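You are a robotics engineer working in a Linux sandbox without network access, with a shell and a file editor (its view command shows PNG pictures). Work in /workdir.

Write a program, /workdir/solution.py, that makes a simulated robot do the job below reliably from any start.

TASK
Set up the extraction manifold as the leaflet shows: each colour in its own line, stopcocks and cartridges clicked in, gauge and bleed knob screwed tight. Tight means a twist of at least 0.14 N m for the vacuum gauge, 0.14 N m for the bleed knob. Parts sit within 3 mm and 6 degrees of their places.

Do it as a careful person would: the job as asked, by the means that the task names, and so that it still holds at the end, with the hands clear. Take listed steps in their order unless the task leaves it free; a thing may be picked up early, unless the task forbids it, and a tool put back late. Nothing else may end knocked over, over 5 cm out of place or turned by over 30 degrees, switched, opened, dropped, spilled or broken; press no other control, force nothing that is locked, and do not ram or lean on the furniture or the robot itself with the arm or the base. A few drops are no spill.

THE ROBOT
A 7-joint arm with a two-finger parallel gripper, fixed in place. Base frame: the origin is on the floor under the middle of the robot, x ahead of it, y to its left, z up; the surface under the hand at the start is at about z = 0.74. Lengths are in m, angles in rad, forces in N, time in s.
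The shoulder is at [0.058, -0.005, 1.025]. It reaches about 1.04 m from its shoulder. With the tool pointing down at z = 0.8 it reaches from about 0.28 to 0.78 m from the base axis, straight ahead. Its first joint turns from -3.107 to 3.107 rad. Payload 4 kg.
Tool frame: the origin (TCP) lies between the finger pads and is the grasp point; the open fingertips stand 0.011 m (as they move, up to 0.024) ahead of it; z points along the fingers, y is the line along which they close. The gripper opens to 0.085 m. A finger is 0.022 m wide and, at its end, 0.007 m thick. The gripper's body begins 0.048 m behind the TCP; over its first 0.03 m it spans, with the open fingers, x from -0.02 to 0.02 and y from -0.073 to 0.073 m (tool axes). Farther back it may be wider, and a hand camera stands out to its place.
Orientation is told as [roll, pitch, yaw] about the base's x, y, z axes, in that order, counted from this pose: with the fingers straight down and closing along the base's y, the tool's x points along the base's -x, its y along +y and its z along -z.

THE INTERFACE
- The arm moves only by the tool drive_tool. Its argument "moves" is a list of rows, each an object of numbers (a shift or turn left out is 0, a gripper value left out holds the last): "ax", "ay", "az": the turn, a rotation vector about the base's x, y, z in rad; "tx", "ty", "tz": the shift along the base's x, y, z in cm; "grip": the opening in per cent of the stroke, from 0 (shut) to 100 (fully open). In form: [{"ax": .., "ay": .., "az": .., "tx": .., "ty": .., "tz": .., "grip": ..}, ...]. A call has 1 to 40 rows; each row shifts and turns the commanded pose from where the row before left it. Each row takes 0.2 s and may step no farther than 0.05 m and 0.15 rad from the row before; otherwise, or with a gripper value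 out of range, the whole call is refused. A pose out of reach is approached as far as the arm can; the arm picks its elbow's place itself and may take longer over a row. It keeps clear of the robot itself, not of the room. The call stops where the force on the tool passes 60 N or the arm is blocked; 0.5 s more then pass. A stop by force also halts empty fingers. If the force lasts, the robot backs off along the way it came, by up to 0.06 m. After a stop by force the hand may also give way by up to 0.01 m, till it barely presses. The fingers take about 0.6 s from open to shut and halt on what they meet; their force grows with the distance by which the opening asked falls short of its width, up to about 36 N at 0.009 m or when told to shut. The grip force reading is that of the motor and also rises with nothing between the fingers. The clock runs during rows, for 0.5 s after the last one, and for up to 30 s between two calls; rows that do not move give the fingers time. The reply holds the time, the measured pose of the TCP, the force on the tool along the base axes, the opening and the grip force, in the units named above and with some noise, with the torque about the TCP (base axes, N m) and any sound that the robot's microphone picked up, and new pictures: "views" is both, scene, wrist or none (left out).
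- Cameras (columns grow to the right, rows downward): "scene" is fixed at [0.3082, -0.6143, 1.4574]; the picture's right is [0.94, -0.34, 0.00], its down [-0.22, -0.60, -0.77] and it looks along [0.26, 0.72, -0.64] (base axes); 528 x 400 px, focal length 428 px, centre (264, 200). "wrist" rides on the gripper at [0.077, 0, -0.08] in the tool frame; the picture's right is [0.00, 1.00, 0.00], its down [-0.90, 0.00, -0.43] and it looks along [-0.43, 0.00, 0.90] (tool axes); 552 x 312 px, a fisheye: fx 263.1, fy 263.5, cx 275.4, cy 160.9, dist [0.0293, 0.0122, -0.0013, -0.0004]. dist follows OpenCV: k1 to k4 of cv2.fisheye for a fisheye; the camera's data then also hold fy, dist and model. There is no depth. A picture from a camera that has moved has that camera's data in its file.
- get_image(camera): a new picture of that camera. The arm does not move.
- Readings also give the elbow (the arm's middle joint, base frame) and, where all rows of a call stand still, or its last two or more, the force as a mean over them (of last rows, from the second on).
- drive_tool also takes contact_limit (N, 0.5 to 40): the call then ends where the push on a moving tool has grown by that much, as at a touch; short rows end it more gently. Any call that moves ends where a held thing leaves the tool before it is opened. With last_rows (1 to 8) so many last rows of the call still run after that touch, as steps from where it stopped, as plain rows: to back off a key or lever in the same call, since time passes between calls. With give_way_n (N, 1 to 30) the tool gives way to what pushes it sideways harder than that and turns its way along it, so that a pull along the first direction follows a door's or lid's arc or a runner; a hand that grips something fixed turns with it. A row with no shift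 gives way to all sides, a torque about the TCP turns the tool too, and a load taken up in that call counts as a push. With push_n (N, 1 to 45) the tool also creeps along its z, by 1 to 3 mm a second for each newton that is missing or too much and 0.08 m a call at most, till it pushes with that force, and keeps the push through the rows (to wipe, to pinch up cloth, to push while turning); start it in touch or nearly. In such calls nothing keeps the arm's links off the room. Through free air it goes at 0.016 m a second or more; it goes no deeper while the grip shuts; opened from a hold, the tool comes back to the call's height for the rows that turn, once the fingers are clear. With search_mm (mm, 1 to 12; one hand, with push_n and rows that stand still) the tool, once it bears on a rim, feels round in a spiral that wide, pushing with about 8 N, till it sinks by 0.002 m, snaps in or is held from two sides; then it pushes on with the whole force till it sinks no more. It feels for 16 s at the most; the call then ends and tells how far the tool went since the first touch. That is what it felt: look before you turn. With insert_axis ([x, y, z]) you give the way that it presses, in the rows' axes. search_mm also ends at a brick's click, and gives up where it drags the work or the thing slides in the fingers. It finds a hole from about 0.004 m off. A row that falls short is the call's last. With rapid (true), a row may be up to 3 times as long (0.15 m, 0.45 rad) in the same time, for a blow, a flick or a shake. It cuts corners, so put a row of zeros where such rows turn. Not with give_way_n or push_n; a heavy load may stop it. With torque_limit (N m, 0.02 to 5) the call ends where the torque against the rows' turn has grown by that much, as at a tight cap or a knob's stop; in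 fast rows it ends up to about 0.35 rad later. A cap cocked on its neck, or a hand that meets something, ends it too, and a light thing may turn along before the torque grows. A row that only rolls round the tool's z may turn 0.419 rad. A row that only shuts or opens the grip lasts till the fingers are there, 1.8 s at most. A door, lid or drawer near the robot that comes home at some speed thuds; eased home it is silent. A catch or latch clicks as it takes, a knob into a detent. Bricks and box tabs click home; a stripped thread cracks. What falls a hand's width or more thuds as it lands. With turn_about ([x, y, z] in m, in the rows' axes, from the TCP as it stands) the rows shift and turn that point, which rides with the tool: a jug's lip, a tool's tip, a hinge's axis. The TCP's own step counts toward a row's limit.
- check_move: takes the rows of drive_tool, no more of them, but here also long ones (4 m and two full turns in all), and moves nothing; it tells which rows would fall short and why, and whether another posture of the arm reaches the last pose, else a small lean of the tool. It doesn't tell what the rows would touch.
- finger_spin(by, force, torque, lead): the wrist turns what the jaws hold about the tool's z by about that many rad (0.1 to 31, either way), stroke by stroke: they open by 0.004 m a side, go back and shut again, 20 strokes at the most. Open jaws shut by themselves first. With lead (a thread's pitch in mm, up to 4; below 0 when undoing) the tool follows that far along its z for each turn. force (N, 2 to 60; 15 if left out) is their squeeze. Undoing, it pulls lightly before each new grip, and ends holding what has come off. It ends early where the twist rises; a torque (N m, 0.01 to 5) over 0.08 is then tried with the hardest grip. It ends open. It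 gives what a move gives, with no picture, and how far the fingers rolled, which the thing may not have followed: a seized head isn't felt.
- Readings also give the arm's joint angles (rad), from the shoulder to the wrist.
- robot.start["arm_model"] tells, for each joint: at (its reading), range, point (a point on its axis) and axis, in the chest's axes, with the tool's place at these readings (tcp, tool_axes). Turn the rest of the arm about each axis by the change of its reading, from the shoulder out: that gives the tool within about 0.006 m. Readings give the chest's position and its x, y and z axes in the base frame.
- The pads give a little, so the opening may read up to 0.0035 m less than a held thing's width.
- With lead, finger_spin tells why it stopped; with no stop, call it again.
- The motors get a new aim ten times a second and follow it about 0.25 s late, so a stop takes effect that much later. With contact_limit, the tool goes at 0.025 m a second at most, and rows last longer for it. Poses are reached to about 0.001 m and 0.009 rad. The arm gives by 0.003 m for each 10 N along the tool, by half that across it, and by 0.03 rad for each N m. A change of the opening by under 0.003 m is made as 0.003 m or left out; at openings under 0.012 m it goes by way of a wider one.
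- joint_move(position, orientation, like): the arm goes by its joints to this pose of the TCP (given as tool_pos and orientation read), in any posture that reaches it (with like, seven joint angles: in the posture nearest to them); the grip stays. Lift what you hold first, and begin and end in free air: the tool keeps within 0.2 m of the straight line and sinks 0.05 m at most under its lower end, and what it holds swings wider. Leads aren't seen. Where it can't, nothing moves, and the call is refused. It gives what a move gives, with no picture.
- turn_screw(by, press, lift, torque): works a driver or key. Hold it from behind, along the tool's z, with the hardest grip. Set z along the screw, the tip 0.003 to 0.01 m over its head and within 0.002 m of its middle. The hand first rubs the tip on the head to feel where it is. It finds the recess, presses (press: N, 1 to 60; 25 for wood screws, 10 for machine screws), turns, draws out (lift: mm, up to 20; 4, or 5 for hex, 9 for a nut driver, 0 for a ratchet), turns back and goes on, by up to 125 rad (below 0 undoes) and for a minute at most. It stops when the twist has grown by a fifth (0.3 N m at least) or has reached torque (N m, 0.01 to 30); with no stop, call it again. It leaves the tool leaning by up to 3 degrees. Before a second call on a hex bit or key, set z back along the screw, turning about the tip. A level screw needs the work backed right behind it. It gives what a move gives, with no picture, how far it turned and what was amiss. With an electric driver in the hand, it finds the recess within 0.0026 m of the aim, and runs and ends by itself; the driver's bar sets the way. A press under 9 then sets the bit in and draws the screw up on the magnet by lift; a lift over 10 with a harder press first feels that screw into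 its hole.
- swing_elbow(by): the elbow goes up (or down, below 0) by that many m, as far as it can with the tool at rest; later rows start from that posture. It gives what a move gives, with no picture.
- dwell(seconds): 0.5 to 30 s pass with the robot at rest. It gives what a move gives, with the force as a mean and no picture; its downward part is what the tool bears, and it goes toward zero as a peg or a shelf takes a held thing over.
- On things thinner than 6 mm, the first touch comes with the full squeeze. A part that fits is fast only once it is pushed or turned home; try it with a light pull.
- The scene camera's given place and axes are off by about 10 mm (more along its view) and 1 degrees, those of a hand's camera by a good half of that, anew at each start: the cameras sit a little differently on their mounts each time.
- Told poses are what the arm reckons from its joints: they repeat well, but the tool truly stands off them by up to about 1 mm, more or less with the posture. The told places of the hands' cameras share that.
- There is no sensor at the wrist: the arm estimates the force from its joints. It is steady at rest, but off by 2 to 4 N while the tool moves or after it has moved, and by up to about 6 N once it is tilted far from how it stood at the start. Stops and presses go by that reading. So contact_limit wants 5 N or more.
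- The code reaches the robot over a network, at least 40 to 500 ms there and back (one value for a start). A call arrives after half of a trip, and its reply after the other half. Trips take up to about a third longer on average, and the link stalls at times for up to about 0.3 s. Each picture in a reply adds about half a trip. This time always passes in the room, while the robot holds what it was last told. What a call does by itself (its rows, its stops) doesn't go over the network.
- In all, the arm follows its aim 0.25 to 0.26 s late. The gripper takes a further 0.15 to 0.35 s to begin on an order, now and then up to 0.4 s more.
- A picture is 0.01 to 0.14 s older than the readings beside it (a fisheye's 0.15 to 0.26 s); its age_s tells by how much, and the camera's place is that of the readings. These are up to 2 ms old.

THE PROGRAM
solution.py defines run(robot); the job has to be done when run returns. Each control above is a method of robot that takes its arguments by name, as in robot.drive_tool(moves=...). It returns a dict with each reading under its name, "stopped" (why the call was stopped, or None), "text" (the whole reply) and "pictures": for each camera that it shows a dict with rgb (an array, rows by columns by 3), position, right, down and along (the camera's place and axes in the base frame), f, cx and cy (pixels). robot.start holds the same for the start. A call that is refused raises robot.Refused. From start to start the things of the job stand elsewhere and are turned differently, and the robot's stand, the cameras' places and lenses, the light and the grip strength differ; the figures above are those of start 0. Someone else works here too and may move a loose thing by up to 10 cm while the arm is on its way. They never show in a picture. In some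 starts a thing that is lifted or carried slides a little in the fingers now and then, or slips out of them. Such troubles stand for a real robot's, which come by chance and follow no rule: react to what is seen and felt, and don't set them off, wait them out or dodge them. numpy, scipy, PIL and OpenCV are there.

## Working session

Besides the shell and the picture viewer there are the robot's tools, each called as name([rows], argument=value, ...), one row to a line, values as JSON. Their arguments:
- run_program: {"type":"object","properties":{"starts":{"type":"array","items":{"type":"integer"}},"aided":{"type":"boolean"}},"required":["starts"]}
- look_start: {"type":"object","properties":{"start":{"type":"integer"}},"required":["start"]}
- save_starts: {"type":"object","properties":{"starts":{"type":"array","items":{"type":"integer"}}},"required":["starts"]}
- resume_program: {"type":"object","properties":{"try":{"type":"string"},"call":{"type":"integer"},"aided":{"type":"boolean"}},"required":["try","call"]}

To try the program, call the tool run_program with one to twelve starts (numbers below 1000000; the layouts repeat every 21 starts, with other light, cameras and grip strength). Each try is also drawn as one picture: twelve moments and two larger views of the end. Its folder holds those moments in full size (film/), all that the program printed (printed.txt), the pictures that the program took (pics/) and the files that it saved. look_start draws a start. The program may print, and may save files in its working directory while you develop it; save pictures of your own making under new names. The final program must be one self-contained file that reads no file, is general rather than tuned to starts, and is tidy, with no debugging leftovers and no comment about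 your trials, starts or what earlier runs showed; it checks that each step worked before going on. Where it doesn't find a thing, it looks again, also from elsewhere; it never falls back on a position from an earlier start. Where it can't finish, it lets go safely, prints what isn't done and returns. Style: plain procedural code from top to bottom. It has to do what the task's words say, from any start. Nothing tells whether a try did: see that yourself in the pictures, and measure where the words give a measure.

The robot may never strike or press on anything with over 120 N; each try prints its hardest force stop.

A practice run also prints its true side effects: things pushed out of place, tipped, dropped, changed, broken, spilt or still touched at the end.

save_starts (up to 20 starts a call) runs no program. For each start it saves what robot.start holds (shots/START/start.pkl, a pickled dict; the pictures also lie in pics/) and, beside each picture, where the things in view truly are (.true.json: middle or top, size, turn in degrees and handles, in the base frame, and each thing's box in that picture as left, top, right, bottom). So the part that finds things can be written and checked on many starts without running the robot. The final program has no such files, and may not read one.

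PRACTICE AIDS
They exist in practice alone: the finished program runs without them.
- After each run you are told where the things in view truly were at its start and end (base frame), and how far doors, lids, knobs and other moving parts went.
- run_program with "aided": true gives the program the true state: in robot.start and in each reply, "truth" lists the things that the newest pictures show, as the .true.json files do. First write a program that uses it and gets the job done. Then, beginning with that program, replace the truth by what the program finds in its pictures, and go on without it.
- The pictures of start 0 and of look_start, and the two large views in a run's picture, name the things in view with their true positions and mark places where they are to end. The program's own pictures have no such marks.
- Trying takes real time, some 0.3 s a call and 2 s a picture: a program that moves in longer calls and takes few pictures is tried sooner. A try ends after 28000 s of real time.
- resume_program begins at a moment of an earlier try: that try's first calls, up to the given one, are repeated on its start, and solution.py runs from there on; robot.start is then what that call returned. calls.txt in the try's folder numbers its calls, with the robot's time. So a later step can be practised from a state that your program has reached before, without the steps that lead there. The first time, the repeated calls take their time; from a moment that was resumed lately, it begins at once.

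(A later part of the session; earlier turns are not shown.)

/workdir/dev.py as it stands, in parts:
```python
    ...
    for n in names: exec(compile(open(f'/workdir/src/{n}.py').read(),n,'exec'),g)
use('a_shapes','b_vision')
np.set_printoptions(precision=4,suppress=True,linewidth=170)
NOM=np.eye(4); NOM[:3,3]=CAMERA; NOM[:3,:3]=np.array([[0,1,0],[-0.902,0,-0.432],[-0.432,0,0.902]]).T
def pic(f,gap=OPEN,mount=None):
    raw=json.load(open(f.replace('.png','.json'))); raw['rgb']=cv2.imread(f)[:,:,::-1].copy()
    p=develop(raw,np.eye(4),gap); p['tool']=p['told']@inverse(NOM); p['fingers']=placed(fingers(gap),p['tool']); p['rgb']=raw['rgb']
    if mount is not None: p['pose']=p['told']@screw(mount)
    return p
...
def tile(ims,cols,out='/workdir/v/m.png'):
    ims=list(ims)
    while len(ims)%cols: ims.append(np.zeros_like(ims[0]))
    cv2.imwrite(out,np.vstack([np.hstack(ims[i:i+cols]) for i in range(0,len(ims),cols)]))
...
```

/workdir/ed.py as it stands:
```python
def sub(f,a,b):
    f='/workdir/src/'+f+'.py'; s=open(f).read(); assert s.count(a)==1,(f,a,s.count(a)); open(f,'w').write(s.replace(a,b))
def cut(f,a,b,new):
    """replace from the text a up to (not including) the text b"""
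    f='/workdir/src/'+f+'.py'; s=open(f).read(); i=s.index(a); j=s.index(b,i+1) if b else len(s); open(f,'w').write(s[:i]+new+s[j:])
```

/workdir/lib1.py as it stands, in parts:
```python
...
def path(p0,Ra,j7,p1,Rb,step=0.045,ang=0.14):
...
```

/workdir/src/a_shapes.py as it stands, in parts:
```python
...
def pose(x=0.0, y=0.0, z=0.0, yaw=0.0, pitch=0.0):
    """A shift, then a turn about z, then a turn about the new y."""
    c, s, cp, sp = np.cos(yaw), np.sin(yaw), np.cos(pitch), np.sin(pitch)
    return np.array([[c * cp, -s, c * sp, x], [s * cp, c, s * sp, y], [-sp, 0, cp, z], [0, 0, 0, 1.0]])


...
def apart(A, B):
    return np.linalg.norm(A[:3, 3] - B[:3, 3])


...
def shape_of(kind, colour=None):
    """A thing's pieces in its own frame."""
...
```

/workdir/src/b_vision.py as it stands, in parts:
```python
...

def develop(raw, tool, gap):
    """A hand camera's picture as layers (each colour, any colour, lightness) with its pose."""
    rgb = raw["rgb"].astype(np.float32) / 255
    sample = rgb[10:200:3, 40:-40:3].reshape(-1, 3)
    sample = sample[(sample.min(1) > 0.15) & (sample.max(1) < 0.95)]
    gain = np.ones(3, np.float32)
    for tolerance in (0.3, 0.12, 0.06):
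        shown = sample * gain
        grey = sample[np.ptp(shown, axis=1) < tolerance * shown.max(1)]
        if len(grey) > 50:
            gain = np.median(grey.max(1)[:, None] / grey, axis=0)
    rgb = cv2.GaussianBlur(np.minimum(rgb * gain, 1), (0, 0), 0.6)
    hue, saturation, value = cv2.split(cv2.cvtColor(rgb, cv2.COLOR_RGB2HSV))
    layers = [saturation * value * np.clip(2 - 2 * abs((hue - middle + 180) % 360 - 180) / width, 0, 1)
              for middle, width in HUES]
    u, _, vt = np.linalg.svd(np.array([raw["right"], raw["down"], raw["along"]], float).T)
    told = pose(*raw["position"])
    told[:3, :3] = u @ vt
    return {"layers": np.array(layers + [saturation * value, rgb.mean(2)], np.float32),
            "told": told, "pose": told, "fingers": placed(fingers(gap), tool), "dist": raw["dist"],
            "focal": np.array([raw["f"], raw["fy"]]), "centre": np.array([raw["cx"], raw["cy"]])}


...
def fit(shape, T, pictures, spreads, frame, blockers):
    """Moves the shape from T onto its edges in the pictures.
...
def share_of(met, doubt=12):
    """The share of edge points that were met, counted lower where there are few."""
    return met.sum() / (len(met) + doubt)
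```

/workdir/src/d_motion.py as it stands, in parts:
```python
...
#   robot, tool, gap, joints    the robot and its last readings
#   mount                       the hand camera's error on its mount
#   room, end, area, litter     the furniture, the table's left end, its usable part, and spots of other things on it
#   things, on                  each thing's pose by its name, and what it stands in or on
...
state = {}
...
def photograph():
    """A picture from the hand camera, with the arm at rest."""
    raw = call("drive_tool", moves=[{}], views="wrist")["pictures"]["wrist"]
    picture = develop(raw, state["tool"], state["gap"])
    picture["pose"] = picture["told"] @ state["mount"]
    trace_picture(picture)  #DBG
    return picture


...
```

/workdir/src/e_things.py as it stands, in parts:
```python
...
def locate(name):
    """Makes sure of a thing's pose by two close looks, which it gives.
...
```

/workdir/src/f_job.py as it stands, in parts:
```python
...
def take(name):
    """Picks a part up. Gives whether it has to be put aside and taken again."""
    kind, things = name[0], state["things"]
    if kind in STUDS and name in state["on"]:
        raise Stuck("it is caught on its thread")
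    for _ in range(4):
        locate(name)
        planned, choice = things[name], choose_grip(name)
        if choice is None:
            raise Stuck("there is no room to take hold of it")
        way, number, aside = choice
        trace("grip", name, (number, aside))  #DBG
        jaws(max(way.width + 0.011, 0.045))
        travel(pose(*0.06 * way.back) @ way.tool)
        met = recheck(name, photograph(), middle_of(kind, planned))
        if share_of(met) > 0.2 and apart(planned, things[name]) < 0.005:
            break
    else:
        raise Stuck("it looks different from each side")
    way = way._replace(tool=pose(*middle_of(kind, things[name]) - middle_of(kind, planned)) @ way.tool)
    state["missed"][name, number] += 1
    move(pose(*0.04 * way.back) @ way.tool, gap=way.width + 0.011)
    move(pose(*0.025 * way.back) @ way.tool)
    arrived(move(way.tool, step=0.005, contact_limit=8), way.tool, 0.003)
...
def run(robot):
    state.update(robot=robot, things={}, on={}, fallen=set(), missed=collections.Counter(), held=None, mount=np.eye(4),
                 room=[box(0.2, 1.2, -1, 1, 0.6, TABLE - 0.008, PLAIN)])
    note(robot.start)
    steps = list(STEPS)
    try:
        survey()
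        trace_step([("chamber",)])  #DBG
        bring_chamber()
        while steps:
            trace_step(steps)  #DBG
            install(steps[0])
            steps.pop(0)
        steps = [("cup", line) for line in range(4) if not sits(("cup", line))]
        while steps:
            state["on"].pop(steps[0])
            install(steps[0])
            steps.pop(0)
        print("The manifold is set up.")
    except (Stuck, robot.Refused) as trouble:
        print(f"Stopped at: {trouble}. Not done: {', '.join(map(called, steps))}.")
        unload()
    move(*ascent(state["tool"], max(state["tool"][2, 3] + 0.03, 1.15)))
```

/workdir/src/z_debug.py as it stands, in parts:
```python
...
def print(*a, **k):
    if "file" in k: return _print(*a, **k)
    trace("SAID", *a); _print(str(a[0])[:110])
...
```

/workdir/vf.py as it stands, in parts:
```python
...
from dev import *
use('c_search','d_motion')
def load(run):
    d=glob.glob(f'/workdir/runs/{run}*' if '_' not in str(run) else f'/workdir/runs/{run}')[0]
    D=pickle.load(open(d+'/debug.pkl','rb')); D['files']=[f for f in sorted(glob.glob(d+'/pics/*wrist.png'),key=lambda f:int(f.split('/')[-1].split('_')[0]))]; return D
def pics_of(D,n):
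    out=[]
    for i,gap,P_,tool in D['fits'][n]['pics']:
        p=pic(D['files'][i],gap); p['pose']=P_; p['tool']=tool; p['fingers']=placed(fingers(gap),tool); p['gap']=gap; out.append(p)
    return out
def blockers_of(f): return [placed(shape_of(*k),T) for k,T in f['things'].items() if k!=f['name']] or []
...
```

```bash
cd /workdir && cat > t51.py <<'EOF'
from dev import *
def sample_of(f):
    rgb=cv2.imread(f)[...,::-1].astype(np.float32)/255
    s=rgb[10:200:3, 40:-40:3].reshape(-1, 3)
    return s[(s.min(1) > 0.15) & (s.max(1) < 0.95)]
def bal(s,gain,tols):
    for t in tols:
        shown=s*gain; grey=s[np.ptp(shown,axis=1)<t*shown.max(1)]
        if len(grey)>50: gain=np.median(grey.max(1)[:,None]/grey,axis=0)
    return gain,len(grey)/max(len(s),1)
seen=set()
for d in sorted(glob.glob('runs/03[4-9]*')+glob.glob('runs/042*')+glob.glob('runs/030*')):
    s=d.split('start')[1]
    if s in seen: continue
    fs=sorted(glob.glob(d+'/pics/*wrist.png'),key=lambda f:int(f.split('/')[-1].split('_')[0]))
    if len(fs)<30: continue
    seen.add(s)
    s0=sample_of(fs[0]); g0=np.median(s0.max(1)[:,None]/s0,axis=0); g0,sh=bal(s0,g0,(.12,.06))
    G=[];S=[];O=[]
    for f in fs[1::5]:
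        sm=sample_of(f); g,shh=bal(sm,g0,(.12,.06)); G.append(g/g[1]); S.append(shh); o,_=bal(sm,np.ones(3),(.3,.12,.06)); O.append(abs(o/o[1]-g/g[1]).max())
    G=np.array(G)
    print(s,np.round(g0/g0[1],2)[[0,2]],'%.2f'%sh,'range R %.2f %.2f B %.2f %.2f'%(G[:,0].min(),G[:,0].max(),G[:,2].min(),G[:,2].max()),'minshare %.2f'%min(S),'old off %.2f n%d'%(max(O),sum(np.array(O)>.05)), 'lum %.2f'%np.median(s0.mean(1)))
EOF
python3 t51.py
```

```text
10 [0.98 1.06] 0.73 range R 0.97 0.99 B 1.05 1.08 minshare 0.52 old off 0.07 n1 lum 0.55
13 [0.98 1.05] 0.84 range R 0.94 0.98 B 1.05 1.14 minshare 0.38 old off 0.09 n1 lum 0.63
14 [0.99 1.07] 0.69 range R 0.98 0.99 B 1.06 1.08 minshare 0.47 old off 0.00 n0 lum 0.59
15 [0.94 1.05] 0.84 range R 0.94 0.95 B 1.05 1.08 minshare 0.43 old off 0.01 n0 lum 0.59
16 [1.02 0.97] 0.65 range R 1.02 1.03 B 0.97 0.98 minshare 0.32 old off 0.08 n1 lum 0.70
17 [1.06 1.01] 0.69 range R 1.06 1.07 B 1.01 1.03 minshare 0.46 old off 0.05 n0 lum 0.65
22 [0.99 1.08] 0.86 range R 0.98 0.99 B 1.08 1.12 minshare 0.57 old off 0.04 n0 lum 0.72
5 [0.95 1.12] 0.86 range R 0.94 0.96 B 1.11 1.14 minshare 0.56 old off 0.00 n0 lum 0.64
7 [0.9  1.08] 0.84 range R 0.89 0.91 B 1.08 1.10 minshare 0.33 old off 0.05 n1 lum 0.62
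8 [0.96 1.1 ] 0.88 range R 0.95 0.96 B 1.10 1.12 minshare 0.55 old off 0.00 n0 lum 0.70
9 [0.97 1.05] 0.74 range R 0.96 0.98 B 1.04 1.06 minshare 0.35 old off 0.09 n1 lum 0.56
11 [0.97 1.07] 0.79 range R 0.96 0.98 B 1.07 1.08 minshare 0.43 old off 0.06 n1 lum 0.60
12 [0.97 1.08] 0.65 range R 0.96 0.97 B 1.07 1.10 minshare 0.49 old off 0.00 n0 lum 0.63
19 [0.96 1.1 ] 0.86 range R 0.95 0.96 B 1.09 1.13 minshare 0.61 old off 0.00 n0 lum 0.66
2 [0.96 1.11] 0.62 range R 0.95 0.96 B 1.10 1.13 minshare 0.58 old off 0.00 n0 lum 0.71
3 [0.96 1.03] 0.69 range R 0.95 0.96 B 1.03 1.06 minshare 0.54 old off 0.03 n0 lum 0.61
4 [0.99 1.05] 0.78 range R 0.96 1.00 B 1.05 1.12 minshare 0.49 old off 0.01 n0 lum 0.64
21 [0.92 1.09] 0.81 range R 0.91 0.93 B 1.08 1.11 minshare 0.40 old off 0.00 n0 lum 0.69
26 [1.02 0.98] 0.84 range R 0.99 1.03 B 0.97 1.05 minshare 0.37 old off 0.08 n9 lum 0.63
27 [0.98 1.06] 0.79 range R 0.97 0.98 B 1.05 1.12 minshare 0.38 old off 0.08 n1 lum 0.61
28 [0.96 1.1 ] 0.60 range R 0.95 0.97 B 1.09 1.11 minshare 0.60 old off 0.00 n0 lum 0.69
30 [1.02 1.02] 0.80 range R 1.01 1.02 B 1.02 1.05 minshare 0.37 old off 0.08 n2 lum 0.57
31 [0.97 1.05] 0.81 range R 0.95 0.98 B 1.05 1.08 minshare 0.38 old off 0.08 n5 lum 0.65
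36 [0.93 1.1 ] 0.84 range R 0.90 0.93 B 1.09 1.17 minshare 0.47 old off 0.02 n0 lum 0.60
39 [1.02 1.01] 0.83 range R 1.01 1.07 B 1.00 1.05 minshare 0.55 old off 0.03 n0 lum 0.65
40 [0.98 1.07] 0.71 range R 0.97 0.98 B 1.06 1.10 minshare 0.45 old off 0.08 n1 lum 0.64
23 [1.01 1.07] 0.88 range R 1.00 1.01 B 1.06 1.10 minshare 0.58 old off 0.00 n0 lum 0.75
24 [0.96 1.07] 0.76 range R 0.94 0.96 B 1.07 1.12 minshare 0.44 old off 0.02 n0 lum 0.63
25 [1.01 1.01] 0.82 range R 0.98 1.01 B 1.01 1.07 minshare 0.57 old off 0.01 n0 lum 0.70
29 [0.96 1.05] 0.86 range R 0.95 0.96 B 1.05 1.07 minshare 0.42 old off 0.01 n0 lum 0.69
32 [0.98 1.01] 0.82 range R 0.98 0.99 B 1.01 1.03 minshare 0.39 old off 0.09 n1 lum 0.62
33 [0.98 0.99] 0.81 range R 0.98 0.98 B 0.98 1.00 minshare 0.42 old off 0.09 n2 lum 0.63
35 [1.02 1.02] 0.85 range R 1.02 1.03 B 1.02 1.04 minshare 0.42 old off 0.08 n1 lum 0.60
37 [0.98 1.07] 0.81 range R 0.97 0.98 B 1.07 1.10 minshare 0.54 old off 0.04 n0 lum 0.73
38 [0.94 1.09] 0.82 range R 0.93 0.95 B 1.08 1.11 minshare 0.49 old off 0.00 n0 lum 0.57
34 [0.97 1.07] 0.79 range R 0.96 0.98 B 1.06 1.09 minshare 0.40 old off 0.08 n1 lum 0.59
42 [1.03 1.01] 0.85 range R 0.99 1.04 B 1.00 1.08 minshare 0.47 old off 0.09 n1 lum 0.65
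43 [1.05 1.02] 0.86 range R 1.02 1.06 B 1.02 1.09 minshare 0.39 old off 0.07 n1 lum 0.69
44 [0.81 1.27] 0.11 range R 0.76 0.88 B 1.25 1.36 minshare 0.00 old off 0.33 n39 lum 0.56
47 [1.04 1.02] 0.63 range R 1.03 1.05 B 1.01 1.03 minshare 0.42 old off 0.07 n1 lum 0.63
48 [0.78 1.29] 0.10 range R 0.73 0.86 B 1.21 1.39 minshare 0.00 old off 0.34 n37 lum 0.57
49 [1.01 1.  ] 0.49 range R 1.01 1.03 B 0.99 1.01 minshare 0.49 old off 0.06 n1 lum 0.63
52 [0.99 1.06] 0.80 range R 0.98 0.99 B 1.06 1.07 minshare 0.49 old off 0.00 n0 lum 0.78
57 [0.96 1.09] 0.79 range R 0.95 0.96 B 1.09 1.11 minshare 0.47 old off 0.01 n0 lum 0.66
60 [0.99 1.08] 0.93 range R 0.98 0.99 B 1.08 1.10 minshare 0.53 old off 0.04 n0 lum 0.70
61 [1.01 1.06] 0.86 range R 1.00 1.02 B 1.05 1.08 minshare 0.61 old off 0.00 n0 lum 0.61
1008 [0.94 1.06] 0.87 range R 0.93 0.94 B 1.05 1.07 minshare 0.45 old off 0.06 n1 lum 0.63
1009 [0.97 1.08] 0.79 range R 0.96 0.97 B 1.07 1.10 minshare 0.48 old off 0.03 n0 lum 0.52
1011 [0.99 1.05] 0.77 range R 0.98 0.99 B 1.05 1.07 minshare 0.49 old off 0.02 n0 lum 0.66
1012 [0.95 1.07] 0.76 range R 0.94 0.95 B 1.07 1.09 minshare 0.52 old off 0.01 n0 lum 0.53
1016 [1.01 1.05] 0.78 range R 1.00 1.02 B 1.05 1.11 minshare 0.38 old off 0.08 n1 lum 0.65
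1017 [0.76 1.2 ] 0.84 range R 0.74 0.76 B 1.19 1.25 minshare 0.48 old off 0.44 n91 lum 0.55
1019 [0.98 1.03] 0.82 range R 0.96 0.98 B 1.03 1.08 minshare 0.59 old off 0.04 n0 lum 0.62
1020 [1.02 0.97] 0.68 range R 1.01 1.02 B 0.96 0.98 minshare 0.36 old off 0.10 n2 lum 0.54
1022 [1.02 0.97] 0.81 range R 1.01 1.02 B 0.97 0.99 minshare 0.45 old off 0.01 n0 lum 0.67
1024 [1.02 1.02] 0.84 range R 1.01 1.03 B 1.02 1.05 minshare 0.50 old off 0.05 n1 lum 0.66
1025 [0.96 1.07] 0.59 range R 0.95 0.96 B 1.07 1.10 minshare 0.52 old off 0.01 n0 lum 0.68
1026 [1. 1.] 0.88 range R 0.97 1.02 B 0.99 1.06 minshare 0.49 old off 0.02 n0 lum 0.61
```

```bash
cd /workdir && cat > t52.py <<'EOF'
from dev import *
rows=[]
for r in ('038_start44','038_start48'):
    fs=sorted(glob.glob(f'runs/{r}/pics/*wrist.png'),key=lambda f:int(f.split('/')[-1].split('_')[0]))
    ims=[cv2.resize(cv2.imread(fs[i]),None,fx=.66,fy=.66,interpolation=cv2.INTER_AREA) for i in (0,5,9,20,40,70,100,130)]
    rows+=ims
tile(rows,4)
EOF
python3 t52.py
```

```text
(no output)
```

View /workdir/v/m.png

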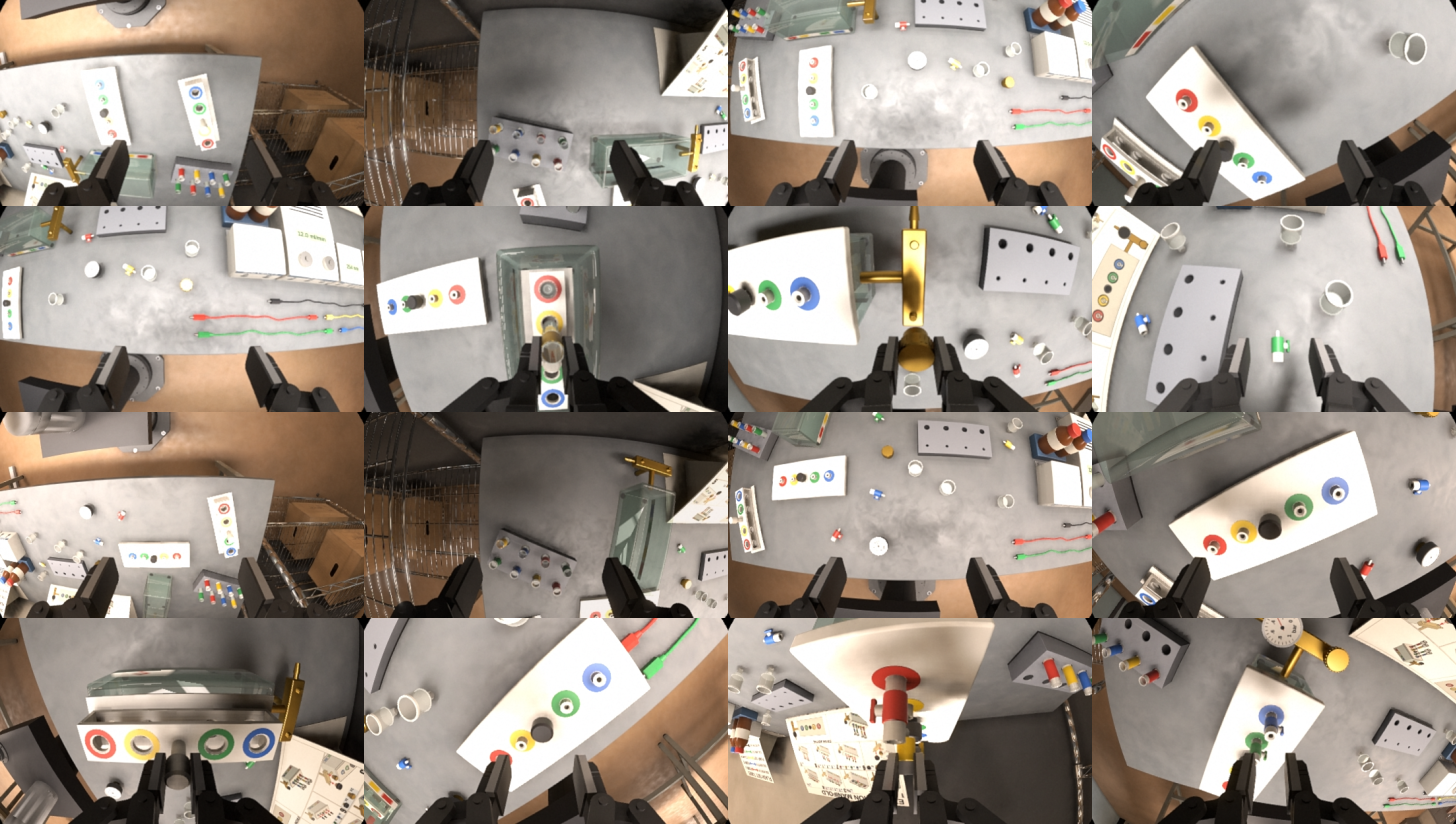

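save_starts(starts=[2000,2001,2002,2003,2004,2005,2006,2007,2008,2009,2010,2011,2012,2013,2014,2016,2017,2018,2019,2020])

```text
shots/2000: start.pkl, pics/000_scene.true.json, pics/000_wrist.true.json
shots/2001: start.pkl, pics/000_scene.true.json, pics/000_wrist.true.json
shots/2002: start.pkl, pics/000_scene.true.json, pics/000_wrist.true.json
shots/2003: start.pkl, pics/000_scene.true.json, pics/000_wrist.true.json
shots/2004: start.pkl, pics/000_scene.true.json, pics/000_wrist.true.json
shots/2005: start.pkl, pics/000_scene.true.json, pics/000_wrist.true.json
shots/2006: start.pkl, pics/000_scene.true.json, pics/000_wrist.true.json
shots/2007: start.pkl, pics/000_scene.true.json, pics/000_wrist.true.json
shots/2008: start.pkl, pics/000_scene.true.json, pics/000_wrist.true.json
shots/2009: start.pkl, pics/000_scene.true.json, pics/000_wrist.true.json
shots/2010: start.pkl, pics/000_scene.true.json, pics/000_wrist.true.json
shots/2011: start.pkl, pics/000_scene.true.json, pics/000_wrist.true.json
shots/2012: start.pkl, pics/000_scene.true.json, pics/000_wrist.true.json
shots/2013: start.pkl, pics/000_scene.true.json, pics/000_wrist.true.json
shots/2014: start.pkl, pics/000_scene.true.json, pics/000_wrist.true.json
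shots/2016: start.pkl, pics/000_scene.true.json, pics/000_wrist.true.json
shots/2017: start.pkl, pics/000_scene.true.json, pics/000_wrist.true.json
shots/2018: start.pkl, pics/000_scene.true.json, pics/000_wrist.true.json
shots/2019: start.pkl, pics/000_scene.true.json, pics/000_wrist.true.json
shots/2020: start.pkl, pics/000_scene.true.json, pics/000_wrist.true.json
```

save_starts(starts=[2021,2022,2023,2024,2025,2026,2027,2028,2029,2030,2031,2032,2033,2034,2035,2037,2038,2039,2040,2041])

```text
shots/2021: start.pkl, pics/000_scene.true.json, pics/000_wrist.true.json
shots/2022: start.pkl, pics/000_scene.true.json, pics/000_wrist.true.json
shots/2023: start.pkl, pics/000_scene.true.json, pics/000_wrist.true.json
shots/2024: start.pkl, pics/000_scene.true.json, pics/000_wrist.true.json
shots/2025: start.pkl, pics/000_scene.true.json, pics/000_wrist.true.json
shots/2026: start.pkl, pics/000_scene.true.json, pics/000_wrist.true.json
shots/2027: start.pkl, pics/000_scene.true.json, pics/000_wrist.true.json
shots/2028: start.pkl, pics/000_scene.true.json, pics/000_wrist.true.json
shots/2029: start.pkl, pics/000_scene.true.json, pics/000_wrist.true.json
shots/2030: start.pkl, pics/000_scene.true.json, pics/000_wrist.true.json
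shots/2031: start.pkl, pics/000_scene.true.json, pics/000_wrist.true.json
shots/2032: start.pkl, pics/000_scene.true.json, pics/000_wrist.true.json
shots/2033: start.pkl, pics/000_scene.true.json, pics/000_wrist.true.json
shots/2034: start.pkl, pics/000_scene.true.json, pics/000_wrist.true.json
shots/2035: start.pkl, pics/000_scene.true.json, pics/000_wrist.true.json
shots/2037: start.pkl, pics/000_scene.true.json, pics/000_wrist.true.json
shots/2038: start.pkl, pics/000_scene.true.json, pics/000_wrist.true.json
shots/2039: start.pkl, pics/000_scene.true.json, pics/000_wrist.true.json
shots/2040: start.pkl, pics/000_scene.true.json, pics/000_wrist.true.json
shots/2041: start.pkl, pics/000_scene.true.json, pics/000_wrist.true.json
```

```bash
cd /workdir && cat > t53.py <<'EOF'
from dev import *
import os
ims=[]
for s in range(int(sys.argv[1]),int(sys.argv[2])):
    f=f'shots/{s}/pics/000_wrist.png'
    if not os.path.exists(f): continue
    im=cv2.resize(cv2.imread(f),None,fx=.4,fy=.4,interpolation=cv2.INTER_AREA)
    cv2.putText(im,str(s),(3,12),0,0.42,(0,0,0),3); cv2.putText(im,str(s),(3,12),0,0.42,(0,255,255),1)
    ims.append(im)
tile(ims,6)
EOF
python3 t53.py 2000 2042
```

```text
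(no output)
```

View /workdir/v/m.png

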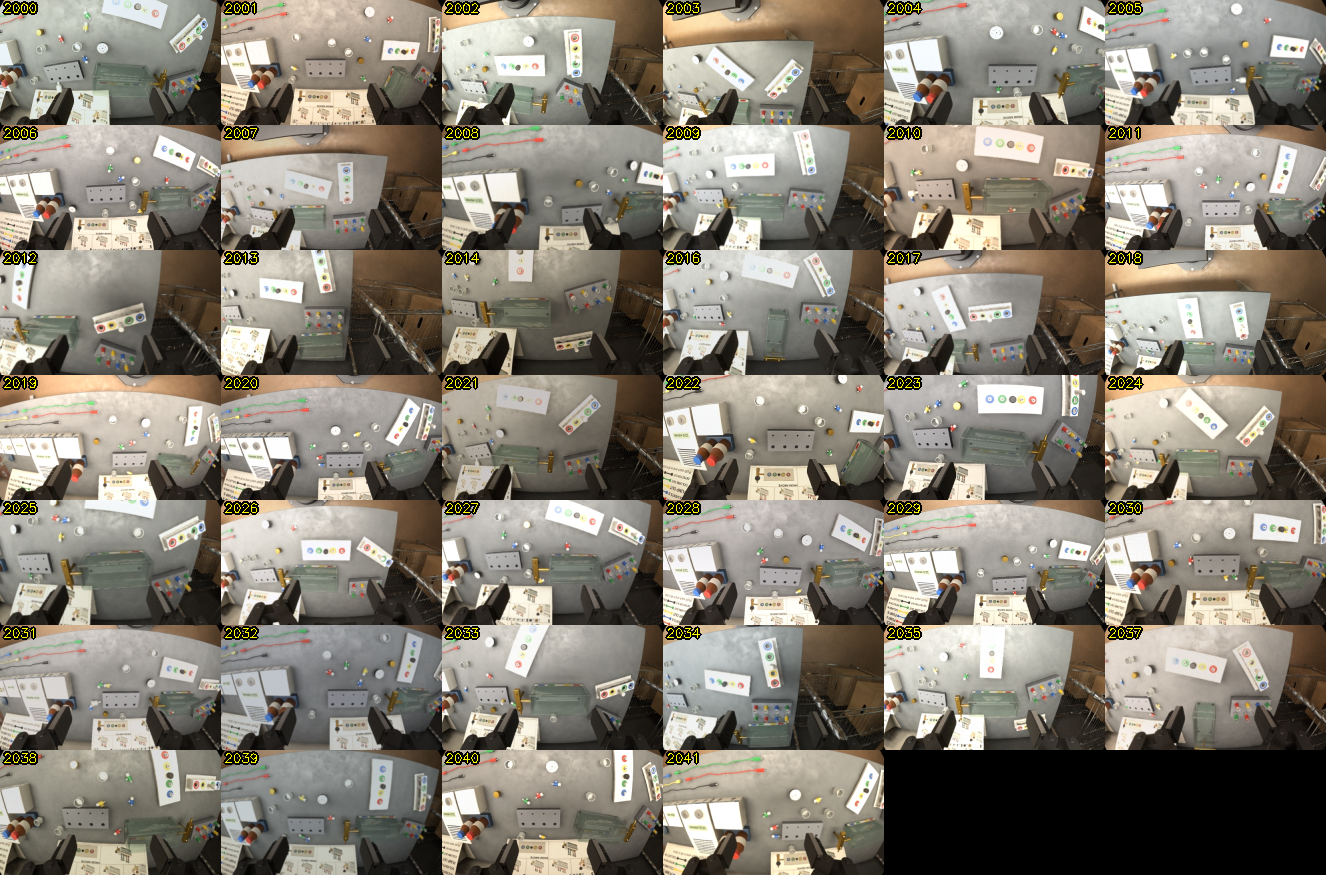

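```bash
cd /workdir && cp -r src src_042 && cat > e1.py <<'EOF'
from ed import *
cut('b_vision','def develop(raw, tool, gap):','    rgb = cv2.GaussianBlur','''def whitening(rgb, gain):
    """The gains that turn the table grey, sought near these; without any, it is the picture's prevailing colour."""
    sample = rgb[10:200:3, 40:-40:3].reshape(-1, 3)
    sample = sample[(sample.min(1) > 0.15) & (sample.max(1) < 0.95)]
    gains = sample.max(1)[:, None] / sample
    gain = np.median(gains, axis=0) if gain is None else gain
    for tolerance in (0.12, 0.06):
        grey = np.ptp(sample * gain, axis=1) < tolerance * (sample * gain).max(1)
        if grey.sum() > 50:
            gain = np.median(gains[grey], axis=0)
    return gain


def develop(raw, tool, gap, gain):
    """A hand camera's picture as layers (each colour, any colour, lightness) with its pose."""
    rgb = raw["rgb"].astype(np.float32) / 255
    gain = whitening(rgb, gain)
''')
EOF
cat ed.py; python3 e1.py; sed -n 1,36p src/b_vision.py
```

```text
def sub(f,a,b):
    f='/workdir/src/'+f+'.py'; s=open(f).read(); assert s.count(a)==1,(f,a,s.count(a)); open(f,'w').write(s.replace(a,b))
def cut(f,a,b,new):
    """replace from the text a up to (not including) the text b"""
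    f='/workdir/src/'+f+'.py'; s=open(f).read(); i=s.index(a); j=s.index(b,i+1) if b else len(s); open(f,'w').write(s[:i]+new+s[j:])


# ---------------------------------------------------------------- pictures

def whitening(rgb, gain):
    """The gains that turn the table grey, sought near these; without any, it is the picture's prevailing colour."""
    sample = rgb[10:200:3, 40:-40:3].reshape(-1, 3)
    sample = sample[(sample.min(1) > 0.15) & (sample.max(1) < 0.95)]
    gains = sample.max(1)[:, None] / sample
    gain = np.median(gains, axis=0) if gain is None else gain
    for tolerance in (0.12, 0.06):
        grey = np.ptp(sample * gain, axis=1) < tolerance * (sample * gain).max(1)
        if grey.sum() > 50:
            gain = np.median(gains[grey], axis=0)
    return gain


def develop(raw, tool, gap, gain):
    """A hand camera's picture as layers (each colour, any colour, lightness) with its pose."""
    rgb = raw["rgb"].astype(np.float32) / 255
    gain = whitening(rgb, gain)
    rgb = cv2.GaussianBlur(np.minimum(rgb * gain, 1), (0, 0), 0.6)
    hue, saturation, value = cv2.split(cv2.cvtColor(rgb, cv2.COLOR_RGB2HSV))
    layers = [saturation * value * np.clip(2 - 2 * abs((hue - middle + 180) % 360 - 180) / width, 0, 1)
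              for middle, width in HUES]
    u, _, vt = np.linalg.svd(np.array([raw["right"], raw["down"], raw["along"]], float).T)
    told = pose(*raw["position"])
    told[:3, :3] = u @ vt
    return {"layers": np.array(layers + [saturation * value, rgb.mean(2)], np.float32),
            "told": told, "pose": told, "fingers": placed(fingers(gap), tool), "dist": raw["dist"],
            "focal": np.array([raw["f"], raw["fy"]]), "centre": np.array([raw["cx"], raw["cy"]])}


def project(picture, points):
    """The pixels at which the fisheye shows the points."""
    q = apply(inverse(picture["pose"]), points)
```

```bash
cd /workdir && cat > e1.py <<'EOF'
from ed import *
sub('b_vision','''rgb.mean(2)], np.float32),
''','''rgb.mean(2)], np.float32), "gain": gain,
''')
sub('d_motion','''    picture = develop(raw, state["tool"], state["gap"])
''','''    picture = develop(raw, state["tool"], state["gap"], state["gain"])
    if state["gain"] is None:
        state["gain"] = picture["gain"]
''')
sub('d_motion','''#   mount                       the hand camera's error on its mount
''','''#   mount, gain                 the hand camera's error on its mount, and the gains that undo its colour cast
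''')
sub('f_job','''held=None, mount=np.eye(4),
                 room=''','''held=None,
                 mount=np.eye(4), gain=None, room=''')
sub('f_job','''    for _ in range(4):
        locate(name)
        planned''','''    for attempt in range(4):
        locate(name)
        planned''')
sub('f_job','share_of(met) > 0.2 and apart(planned','share_of(met) > 0.2 - 0.04 * attempt and apart(planned')
EOF
python3 e1.py
python3 - <<'EOF'
s=open('/workdir/dev.py').read()
s=s.replace("    p=develop(raw,np.eye(4),gap);","    p=develop(raw,np.eye(4),gap,gain_of(f));")
s=s.replace("def pic(f,","""import os
@functools.lru_cache(None)
def gain_in(d):
    f=d+'/001_wrist.png'
    fs=sorted(glob.glob(d+'/*wrist.png'),key=lambda f:int(f.split('/')[-1].split('_')[0]))
    return whitening(cv2.imread(fs[min(1,len(fs)-1)])[...,::-1].astype(np.float32)/255,None)
def gain_of(f): return gain_in(os.path.dirname(f))
def pic(f,""",1)
open('/workdir/dev.py','w').write(s)
EOF
cat > t51.py <<'EOF'
from dev import *
def sample_of(f):
    rgb=cv2.imread(f)[...,::-1].astype(np.float32)/255
    s=rgb[10:200:3, 40:-40:3].reshape(-1, 3)
    return s[(s.min(1) > 0.15) & (s.max(1) < 0.95)]
seen=set(); out=[]
for d in sorted(glob.glob('runs/03[4-9]*')+glob.glob('runs/042*')+glob.glob('runs/030*')):
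    s=d.split('start')[1]
    if s in seen: continue
    fs=sorted(glob.glob(d+'/pics/*wrist.png'),key=lambda f:int(f.split('/')[-1].split('_')[0]))
    if len(fs)<30: continue
    seen.add(s)
    g=gain_of(fs[0]); sm=sample_of(fs[1])*g
    out.append('%s:%.2f/%.2f(%.2f)'%(s,g[0]/g[1],g[2]/g[1],np.mean(np.ptp(sm,axis=1)<.06*sm.max(1))))
print(' '.join(out))
EOF
python3 t51.py
cat > t54.py <<'EOF'
from vf import *
D=load('042_start1017')
out=[]
for n,f in enumerate(D['fits']):
    if f['tag'] in('recheck','confirm','hold','sits') and n<125:
        ps=pics_of(D,n)
        T,met=fit(shape_of(*f['name']),f['T'],ps,(0.0005,0.0005,0.0004,0,0,0.002),f['T'],blockers_of(f))
        out.append('%d %s %s %.2f>%.2f'%(n,f['tag'][:3],f['name'][0][:4]+str(f['name'][1:] and f['name'][1]),f['share'],share_of(met)))
print(' | '.join(out))
EOF
python3 t54.py
```

```text
10:0.99/1.06(0.76) 13:0.98/1.05(0.81) 14:0.99/1.06(0.80) 15:0.94/1.06(0.79) 16:1.02/0.98(0.80) 17:1.06/1.01(0.77) 22:0.99/1.09(0.82) 5:0.96/1.12(0.81) 7:0.90/1.08(0.81) 8:0.96/1.10(0.81) 9:0.97/1.05(0.81) 11:0.97/1.07(0.80) 12:0.97/1.08(0.80) 19:0.96/1.10(0.78) 2:0.96/1.11(0.80) 3:0.96/1.03(0.83) 4:0.99/1.05(0.81) 21:0.92/1.09(0.84) 26:1.02/0.97(0.81) 27:0.98/1.06(0.82) 28:0.96/1.10(0.81) 30:1.02/1.02(0.81) 31:0.97/1.06(0.81) 36:0.93/1.10(0.79) 39:1.02/1.01(0.89) 40:0.98/1.07(0.82) 23:1.01/1.07(0.81) 24:0.96/1.07(0.83) 25:1.01/1.01(0.80) 29:0.96/1.05(0.82) 32:0.98/1.01(0.81) 33:0.98/0.99(0.81) 35:1.02/1.03(0.78) 37:0.98/1.08(0.82) 38:0.94/1.09(0.77) 34:0.97/1.07(0.81) 42:1.03/1.01(0.83) 43:1.05/1.02(0.81) 44:0.98/1.02(0.82) 47:1.05/1.02(0.82) 48:0.94/1.05(0.87) 49:1.02/1.00(0.81) 52:0.99/1.06(0.82) 57:0.96/1.09(0.73) 60:0.99/1.08(0.83) 61:1.01/1.06(0.81) 1008:0.94/1.06(0.84) 1009:0.96/1.08(0.76) 1011:0.99/1.06(0.84) 1012:0.95/1.07(0.74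) 1016:1.01/1.05(0.82) 1017:0.76/1.20(0.80) 1019:0.98/1.03(0.81) 1020:1.02/0.97(0.80) 1022:1.02/0.97(0.77) 1024:1.02/1.03(0.82) 1025:0.96/1.08(0.76) 1026:1.01/0.99(0.85)
15 con lid() 0.76>0.82 | 16 con carr() 0.68>0.83 | 17 con cham() 0.55>0.72 | 18 con leaf() 0.63>0.82 | 19 con appa() 0.35>0.44 | 20 con full() 0.32>0.59 | 21 con hold() 0.91>0.91 | 32 con stop1 0.72>0.69 | 33 con stop1 0.69>0.73 | 34 con full() 0.28>0.45 | 35 con full() 0.39>0.59 | 36 con cham() 0.48>0.67 | 37 con cham() 0.47>0.66 | 38 con cham() 0.47>0.63 | 39 con cham() 0.47>0.63 | 40 con carr() 0.74>0.89 | 41 con carr() 0.65>0.92 | 42 rec carr() 0.70>0.92 | 43 rec cham() 0.57>0.66 | 44 hol carr() 0.62>0.92 | 45 rec cham() 0.59>0.61 | 46 hol carr() 0.59>0.91 | 47 rec cham() 0.59>0.68 | 48 sit carr() 0.62>0.85 | 49 con tube0 0.64>0.67 | 50 con tube0 0.64>0.71 | 51 rec tube0 0.55>0.58 | 52 rec carr() 0.51>0.79 | 53 hol tube0 0.69>0.71 | 54 rec carr() 0.52>0.80 | 55 hol tube0 0.71>0.64 | 56 rec carr() 0.63>0.86 | 57 sit tube0 0.52>0.66 | 58 con tube1 0.55>0.54 | 59 con tube1 0.76>0.73 | 60 rec tube1 0.54>0.61 | 61 rec carr() 0.71>0.86 | 62 hol tube1 0.51>0.54 | 63 rec carr() 0.73>0.83 | 64 hol tube1 0.54>0.49 | 65 rec carr() 0.63>0.81 | 66 sit tube1 0.60>0.60 | 67 con tube2 0.41>0.51 | 68 con tube2 0.32>0.55 | 69 rec tube2 0.20>0.36 | 70 con tube2 0.36>0.42 | 71 con tube2 0.29>0.52 | 72 rec tube2 0.18>0.36 | 73 con tube2 0.36>0.45 | 74 con tube2 0.30>0.53 | 75 rec tube2 0.15>0.41 | 76 con tube2 0.37>0.50 | 77 con tube2 0.30>0.55 | 78 rec tube2 0.20>0.43 | 79 con tube2 0.46>0.50 | 80 con tube2 0.34>0.57 | 81 rec tube2 0.17>0.47 | 82 con tube2 0.38>0.53 | 83 con tube2 0.32>0.58 | 84 rec tube2 0.19>0.49 | 85 con tube2 0.36>0.46 | 86 con tube2 0.30>0.50 | 87 rec tube2 0.18>0.41 | 88 con tube2 0.37>0.52 | 89 con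 tube2 0.30>0.54 | 90 rec tube2 0.18>0.36 | 91 con tube2 0.37>0.50 | 92 con tube2 0.32>0.56 | 93 rec tube2 0.15>0.38 | 94 con tube2 0.35>0.54 | 95 con tube2 0.30>0.55 | 96 rec tube2 0.15>0.47 | 97 con tube2 0.39>0.52 | 98 con tube2 0.32>0.52 | 99 rec tube2 0.19>0.40 | 100 con tube2 0.42>0.54 | 101 con tube2 0.35>0.55 | 102 rec tube2 0.22>0.50 | 103 rec carr() 0.59>0.87 | 104 hol tube2 0.45>0.77 | 105 rec carr() 0.62>0.70 | 106 hol tube2 0.44>0.73 | 107 rec carr() 0.55>0.87 | 108 sit tube2 0.35>0.49 | 109 con tube3 0.39>0.61 | 110 con tube3 0.34>0.61 | 111 rec tube3 0.18>0.48 | 112 con tube3 0.41>0.54 | 113 con tube3 0.37>0.59 | 114 rec tube3 0.16>0.39 | 115 con tube3 0.26>0.55 | 117 con tube3 0.39>0.60 | 118 con tube3 0.34>0.61 | 119 rec tube3 0.16>0.33 | 120 con tube3 0.50>0.60 | 121 con tube3 0.44>0.64 | 122 rec tube3 0.16>0.42 | 123 con tube3 0.25>0.66
```

save_starts(starts=[2042,2043,2044,2045,2046,2047,2048,2049,2050,2051,2052,2053,2054,2055,2056,2058,2059,2060,2061,2062])

```text
shots/2042: start.pkl, pics/000_scene.true.json, pics/000_wrist.true.json
shots/2043: start.pkl, pics/000_scene.true.json, pics/000_wrist.true.json
shots/2044: start.pkl, pics/000_scene.true.json, pics/000_wrist.true.json
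shots/2045: start.pkl, pics/000_scene.true.json, pics/000_wrist.true.json
shots/2046: start.pkl, pics/000_scene.true.json, pics/000_wrist.true.json
shots/2047: start.pkl, pics/000_scene.true.json, pics/000_wrist.true.json
shots/2048: start.pkl, pics/000_scene.true.json, pics/000_wrist.true.json
shots/2049: start.pkl, pics/000_scene.true.json, pics/000_wrist.true.json
shots/2050: start.pkl, pics/000_scene.true.json, pics/000_wrist.true.json
shots/2051: start.pkl, pics/000_scene.true.json, pics/000_wrist.true.json
shots/2052: start.pkl, pics/000_scene.true.json, pics/000_wrist.true.json
shots/2053: start.pkl, pics/000_scene.true.json, pics/000_wrist.true.json
shots/2054: start.pkl, pics/000_scene.true.json, pics/000_wrist.true.json
shots/2055: start.pkl, pics/000_scene.true.json, pics/000_wrist.true.json
shots/2056: start.pkl, pics/000_scene.true.json, pics/000_wrist.true.json
shots/2058: start.pkl, pics/000_scene.true.json, pics/000_wrist.true.json
shots/2059: start.pkl, pics/000_scene.true.json, pics/000_wrist.true.json
shots/2060: start.pkl, pics/000_scene.true.json, pics/000_wrist.true.json
shots/2061: start.pkl, pics/000_scene.true.json, pics/000_wrist.true.json
shots/2062: start.pkl, pics/000_scene.true.json, pics/000_wrist.true.json
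```

save_starts(starts=[2063,2064,2065,2066,2067,2068,2069,2070,2071,2072,2073,2074,2075,2076,2077,2079,2080,2081,2082,2083])

```text
shots/2063: start.pkl, pics/000_scene.true.json, pics/000_wrist.true.json
shots/2064: start.pkl, pics/000_scene.true.json, pics/000_wrist.true.json
shots/2065: start.pkl, pics/000_scene.true.json, pics/000_wrist.true.json
shots/2066: start.pkl, pics/000_scene.true.json, pics/000_wrist.true.json
shots/2067: start.pkl, pics/000_scene.true.json, pics/000_wrist.true.json
shots/2068: start.pkl, pics/000_scene.true.json, pics/000_wrist.true.json
shots/2069: start.pkl, pics/000_scene.true.json, pics/000_wrist.true.json
shots/2070: start.pkl, pics/000_scene.true.json, pics/000_wrist.true.json
shots/2071: start.pkl, pics/000_scene.true.json, pics/000_wrist.true.json
shots/2072: start.pkl, pics/000_scene.true.json, pics/000_wrist.true.json
shots/2073: start.pkl, pics/000_scene.true.json, pics/000_wrist.true.json
shots/2074: start.pkl, pics/000_scene.true.json, pics/000_wrist.true.json
shots/2075: start.pkl, pics/000_scene.true.json, pics/000_wrist.true.json
shots/2076: start.pkl, pics/000_scene.true.json, pics/000_wrist.true.json
shots/2077: start.pkl, pics/000_scene.true.json, pics/000_wrist.true.json
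shots/2079: start.pkl, pics/000_scene.true.json, pics/000_wrist.true.json
shots/2080: start.pkl, pics/000_scene.true.json, pics/000_wrist.true.json
shots/2081: start.pkl, pics/000_scene.true.json, pics/000_wrist.true.json
shots/2082: start.pkl, pics/000_scene.true.json, pics/000_wrist.true.json
shots/2083: start.pkl, pics/000_scene.true.json, pics/000_wrist.true.json
```

save_starts(starts=[2084,2085,2086,2087,2088,2089,2090,2091,2092,2093,2094,2095,2096,2097,2098,2100,2101,2102,2103,2104])

```text
shots/2084: start.pkl, pics/000_scene.true.json, pics/000_wrist.true.json
shots/2085: start.pkl, pics/000_scene.true.json, pics/000_wrist.true.json
shots/2086: start.pkl, pics/000_scene.true.json, pics/000_wrist.true.json
shots/2087: start.pkl, pics/000_scene.true.json, pics/000_wrist.true.json
shots/2088: start.pkl, pics/000_scene.true.json, pics/000_wrist.true.json
shots/2089: start.pkl, pics/000_scene.true.json, pics/000_wrist.true.json
shots/2090: start.pkl, pics/000_scene.true.json, pics/000_wrist.true.json
shots/2091: start.pkl, pics/000_scene.true.json, pics/000_wrist.true.json
shots/2092: start.pkl, pics/000_scene.true.json, pics/000_wrist.true.json
shots/2093: start.pkl, pics/000_scene.true.json, pics/000_wrist.true.json
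shots/2094: start.pkl, pics/000_scene.true.json, pics/000_wrist.true.json
shots/2095: start.pkl, pics/000_scene.true.json, pics/000_wrist.true.json
shots/2096: start.pkl, pics/000_scene.true.json, pics/000_wrist.true.json
shots/2097: start.pkl, pics/000_scene.true.json, pics/000_wrist.true.json
shots/2098: start.pkl, pics/000_scene.true.json, pics/000_wrist.true.json
shots/2100: start.pkl, pics/000_scene.true.json, pics/000_wrist.true.json
shots/2101: start.pkl, pics/000_scene.true.json, pics/000_wrist.true.json
shots/2102: start.pkl, pics/000_scene.true.json, pics/000_wrist.true.json
shots/2103: start.pkl, pics/000_scene.true.json, pics/000_wrist.true.json
shots/2104: start.pkl, pics/000_scene.true.json, pics/000_wrist.true.json
```

save_starts(starts=[2105,2106,2107,2108,2109,2110,2111,2112,2113,2114,2115,2116,2117,2118,2119,2121,2122,2123,2124,2125])

```text
shots/2105: start.pkl, pics/000_scene.true.json, pics/000_wrist.true.json
shots/2106: start.pkl, pics/000_scene.true.json, pics/000_wrist.true.json
shots/2107: start.pkl, pics/000_scene.true.json, pics/000_wrist.true.json
shots/2108: start.pkl, pics/000_scene.true.json, pics/000_wrist.true.json
shots/2109: start.pkl, pics/000_scene.true.json, pics/000_wrist.true.json
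shots/2110: start.pkl, pics/000_scene.true.json, pics/000_wrist.true.json
shots/2111: start.pkl, pics/000_scene.true.json, pics/000_wrist.true.json
shots/2112: start.pkl, pics/000_scene.true.json, pics/000_wrist.true.json
shots/2113: start.pkl, pics/000_scene.true.json, pics/000_wrist.true.json
shots/2114: start.pkl, pics/000_scene.true.json, pics/000_wrist.true.json
shots/2115: start.pkl, pics/000_scene.true.json, pics/000_wrist.true.json
shots/2116: start.pkl, pics/000_scene.true.json, pics/000_wrist.true.json
shots/2117: start.pkl, pics/000_scene.true.json, pics/000_wrist.true.json
shots/2118: start.pkl, pics/000_scene.true.json, pics/000_wrist.true.json
shots/2119: start.pkl, pics/000_scene.true.json, pics/000_wrist.true.json
shots/2121: start.pkl, pics/000_scene.true.json, pics/000_wrist.true.json
shots/2122: start.pkl, pics/000_scene.true.json, pics/000_wrist.true.json
shots/2123: start.pkl, pics/000_scene.true.json, pics/000_wrist.true.json
shots/2124: start.pkl, pics/000_scene.true.json, pics/000_wrist.true.json
shots/2125: start.pkl, pics/000_scene.true.json, pics/000_wrist.true.json
```

```bash
cd /workdir && python3 lg.py 042_start1022 835 900 | cut -c1-170 | head -40; echo; python3 lg.py 042_start1026 615 650 | cut -c1-170
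```

```text
835 seat cup2 left 14.0 F [-1.3, -0.5, -0.4] touch
838 recheck #233 lid 0.83 d -0.1,-0.3,-0.3 r -0.0,0.0,-0.0 T:-0.2,-0.4,0.2 0.4deg
838 hold #234 cup2 0.64 d 0.1,-0.1,-0.1 r 0.1,0.0,-0.0 T:0.2,-0.6,0.0
840 seat cup2 left 14.1 F [-0.8, -1.1, -0.2] touch
843 recheck #235 lid 0.85 d 0.2,0.1,-0.3 r 0.0,-0.0,0.0 T:-0.1,-0.3,0.2 0.4deg
843 hold #236 cup2 0.66 d -0.1,-0.4,-0.4 r 0.0,0.1,0.0 T:0.5,-0.6,-0.2 tilt1
845 seat cup2 left 0.1 F [-1.8, -0.8, -0.1] touch
849 recheck #237 lid 0.85 d -0.2,0.0,-0.1 r -0.0,0.0,-0.0 T:-0.2,-0.3,0.4 0.3deg
849 sits #238 cup2 0.59 d 2.9,-0.7,-1.9 r 0.1,0.2,-0.0 T:-0.3,0.1,-1.8 tilt2
851 recheck #239 lid 0.89 d -0.1,-0.0,0.0 r 0.0,0.0,-0.0 T:-0.3,-0.3,0.5 0.3deg
851 sits #240 cup2 0.50 d 3.2,-0.9,-0.5 r 0.2,0.3,-0.0 T:-0.1,-0.2,-0.5 tilt2
853 recheck #241 lid 0.84 d 0.1,0.4,-0.1 r -0.0,-0.0,-0.0 T:-0.3,0.0,0.4 0.3deg
853 sits #242 cup2 0.17 d 2.8,-1.0,-1.3 r -0.1,0.2,-0.0 T:-0.4,0.3,-1.2 tilt2
853 TROUBLE ('cup', 2) it doesn't sit in its place
859 confirm #243 cup2 0.53 d -0.4,0.1,-0.0 r -0.1,2.1,-0.0 T:-0.1,0.6,0.1 tilt2
870 seek #244 cup2 0.50 d 0.3,0.5,0.5 r 1.2,0.3,-0.0 at 0.555 -0.003 0.946 30 T:-0.1,0.4,0.6 tilt2
876 confirm #245 cup2 0.49 d -0.8,0.1,-0.2 r -0.8,1.7,0.0 T:-0.2,0.8,0.4 tilt2
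876 confirm #246 cup2 0.54 d -0.1,-0.5,-0.2 r 0.3,0.1,-0.0 T:-0.3,0.2,0.3 tilt2
876 grip ('cup', 2) (12, False)
879 recheck #247 cup2 0.54 d -0.1,0.0,-0.1 r 0.0,-0.0,0.0 T:-0.3,0.2,0.2 tilt2
883 grasp cup2 gap 0.0287 force 21.300 off [ 0.27 -0.09 -0.36]
886 recheck #248 lid 0.83 d 1.4,-0.9,-0.4 r -0.0,-0.0,0.0 T:1.1,-0.8,0.1 0.3deg
886 hold #249 cup2 0.59 d 0.2,-0.5,-1.1 r 0.0,0.0,-0.0 T:0.2,0.1,-0.5
888 recheck #250 lid 0.89 d -1.0,0.5,-0.0 r 0.0,0.0,0.0 T:0.1,-0.4,0.5 0.4deg
888 hold #251 cup2 0.62 d 0.1,-0.2,-1.0 r 0.1,0.1,-0.0 T:-0.2,-0.4,-0.7
890 seat cup2 left -0.5 F [-0.6, -1.1, 0.2] touch
894 recheck #252 lid 0.84 d -0.2,0.0,-0.1 r 0.0,0.0,-0.0 T:-0.1,-0.4,0.4 0.3deg
894 sits #253 cup2 0.61 d 1.1,-0.6,-1.4 r -0.0,0.0,0.0 T:-0.1,0.2,-1.4 tilt1
894 STEP cup3
899 confirm #254 cup3 0.78 d 0.5,-0.3,0.0 r 0.0,0.0,0.0 T:0.2,0.3,0.0
899 confirm #255 cup3 0.75 d -0.4,-0.2,0.0 r 0.0,0.0,0.0 T:-0.2,0.1,0.0
899 grip ('cup', 3) (9, False)

616 seat cartridge1 left 6.2 F [-0.4, -0.1, 1.3] touch
617 HEARD ['heard: snap']
617 push [0.6756, 0.0195, 0.9627] [-1.5, 1.7, 27.5] 0.016
619 STEP cartridge2
627 confirm #172 cartridge2 0.60 d -0.1,0.4,0.0 r -0.0,-0.0,0.0 T:none
627 confirm #173 cartridge2 0.66 d -0.3,1.3,-0.0 r 1.0,0.1,-0.0 T:none
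627 grip ('cartridge', 2) (7, False)
628 ROUTE margin -0.013
632 recheck #174 cartridge2 0.68 d 0.0,-0.3,-0.1 r 0.0,0.0,0.0 T:none
636 grasp cartridge2 gap 0.0160 force 37.900 off [-0.28  0.28  0.09]
641 recheck #175 lid 0.87 d 0.2,-0.1,-0.2 r -0.0,0.0,0.0 T:0.7,-0.2,0.3 0.4deg
641 hold #176 cartridge2 0.60 d -0.3,-0.2,0.1 r -0.1,0.1,0.0 T:none
643 recheck #177 lid 0.88 d 0.1,-0.2,-0.2 r 0.0,0.0,0.0 T:0.7,-0.5,0.3 0.4deg
643 hold #178 cartridge2 0.58 d -0.3,-0.8,0.1 r -0.4,0.0,-0.0 T:none
645 seat cartridge2 left 6.6 F [0.6, 0.6, 0.7] touch
646 HEARD ['heard: snap']
646 push [0.6466, -0.0404, 0.9631] [-0.3, 0.4, 28.6] 0.016
648 STEP cartridge3
```

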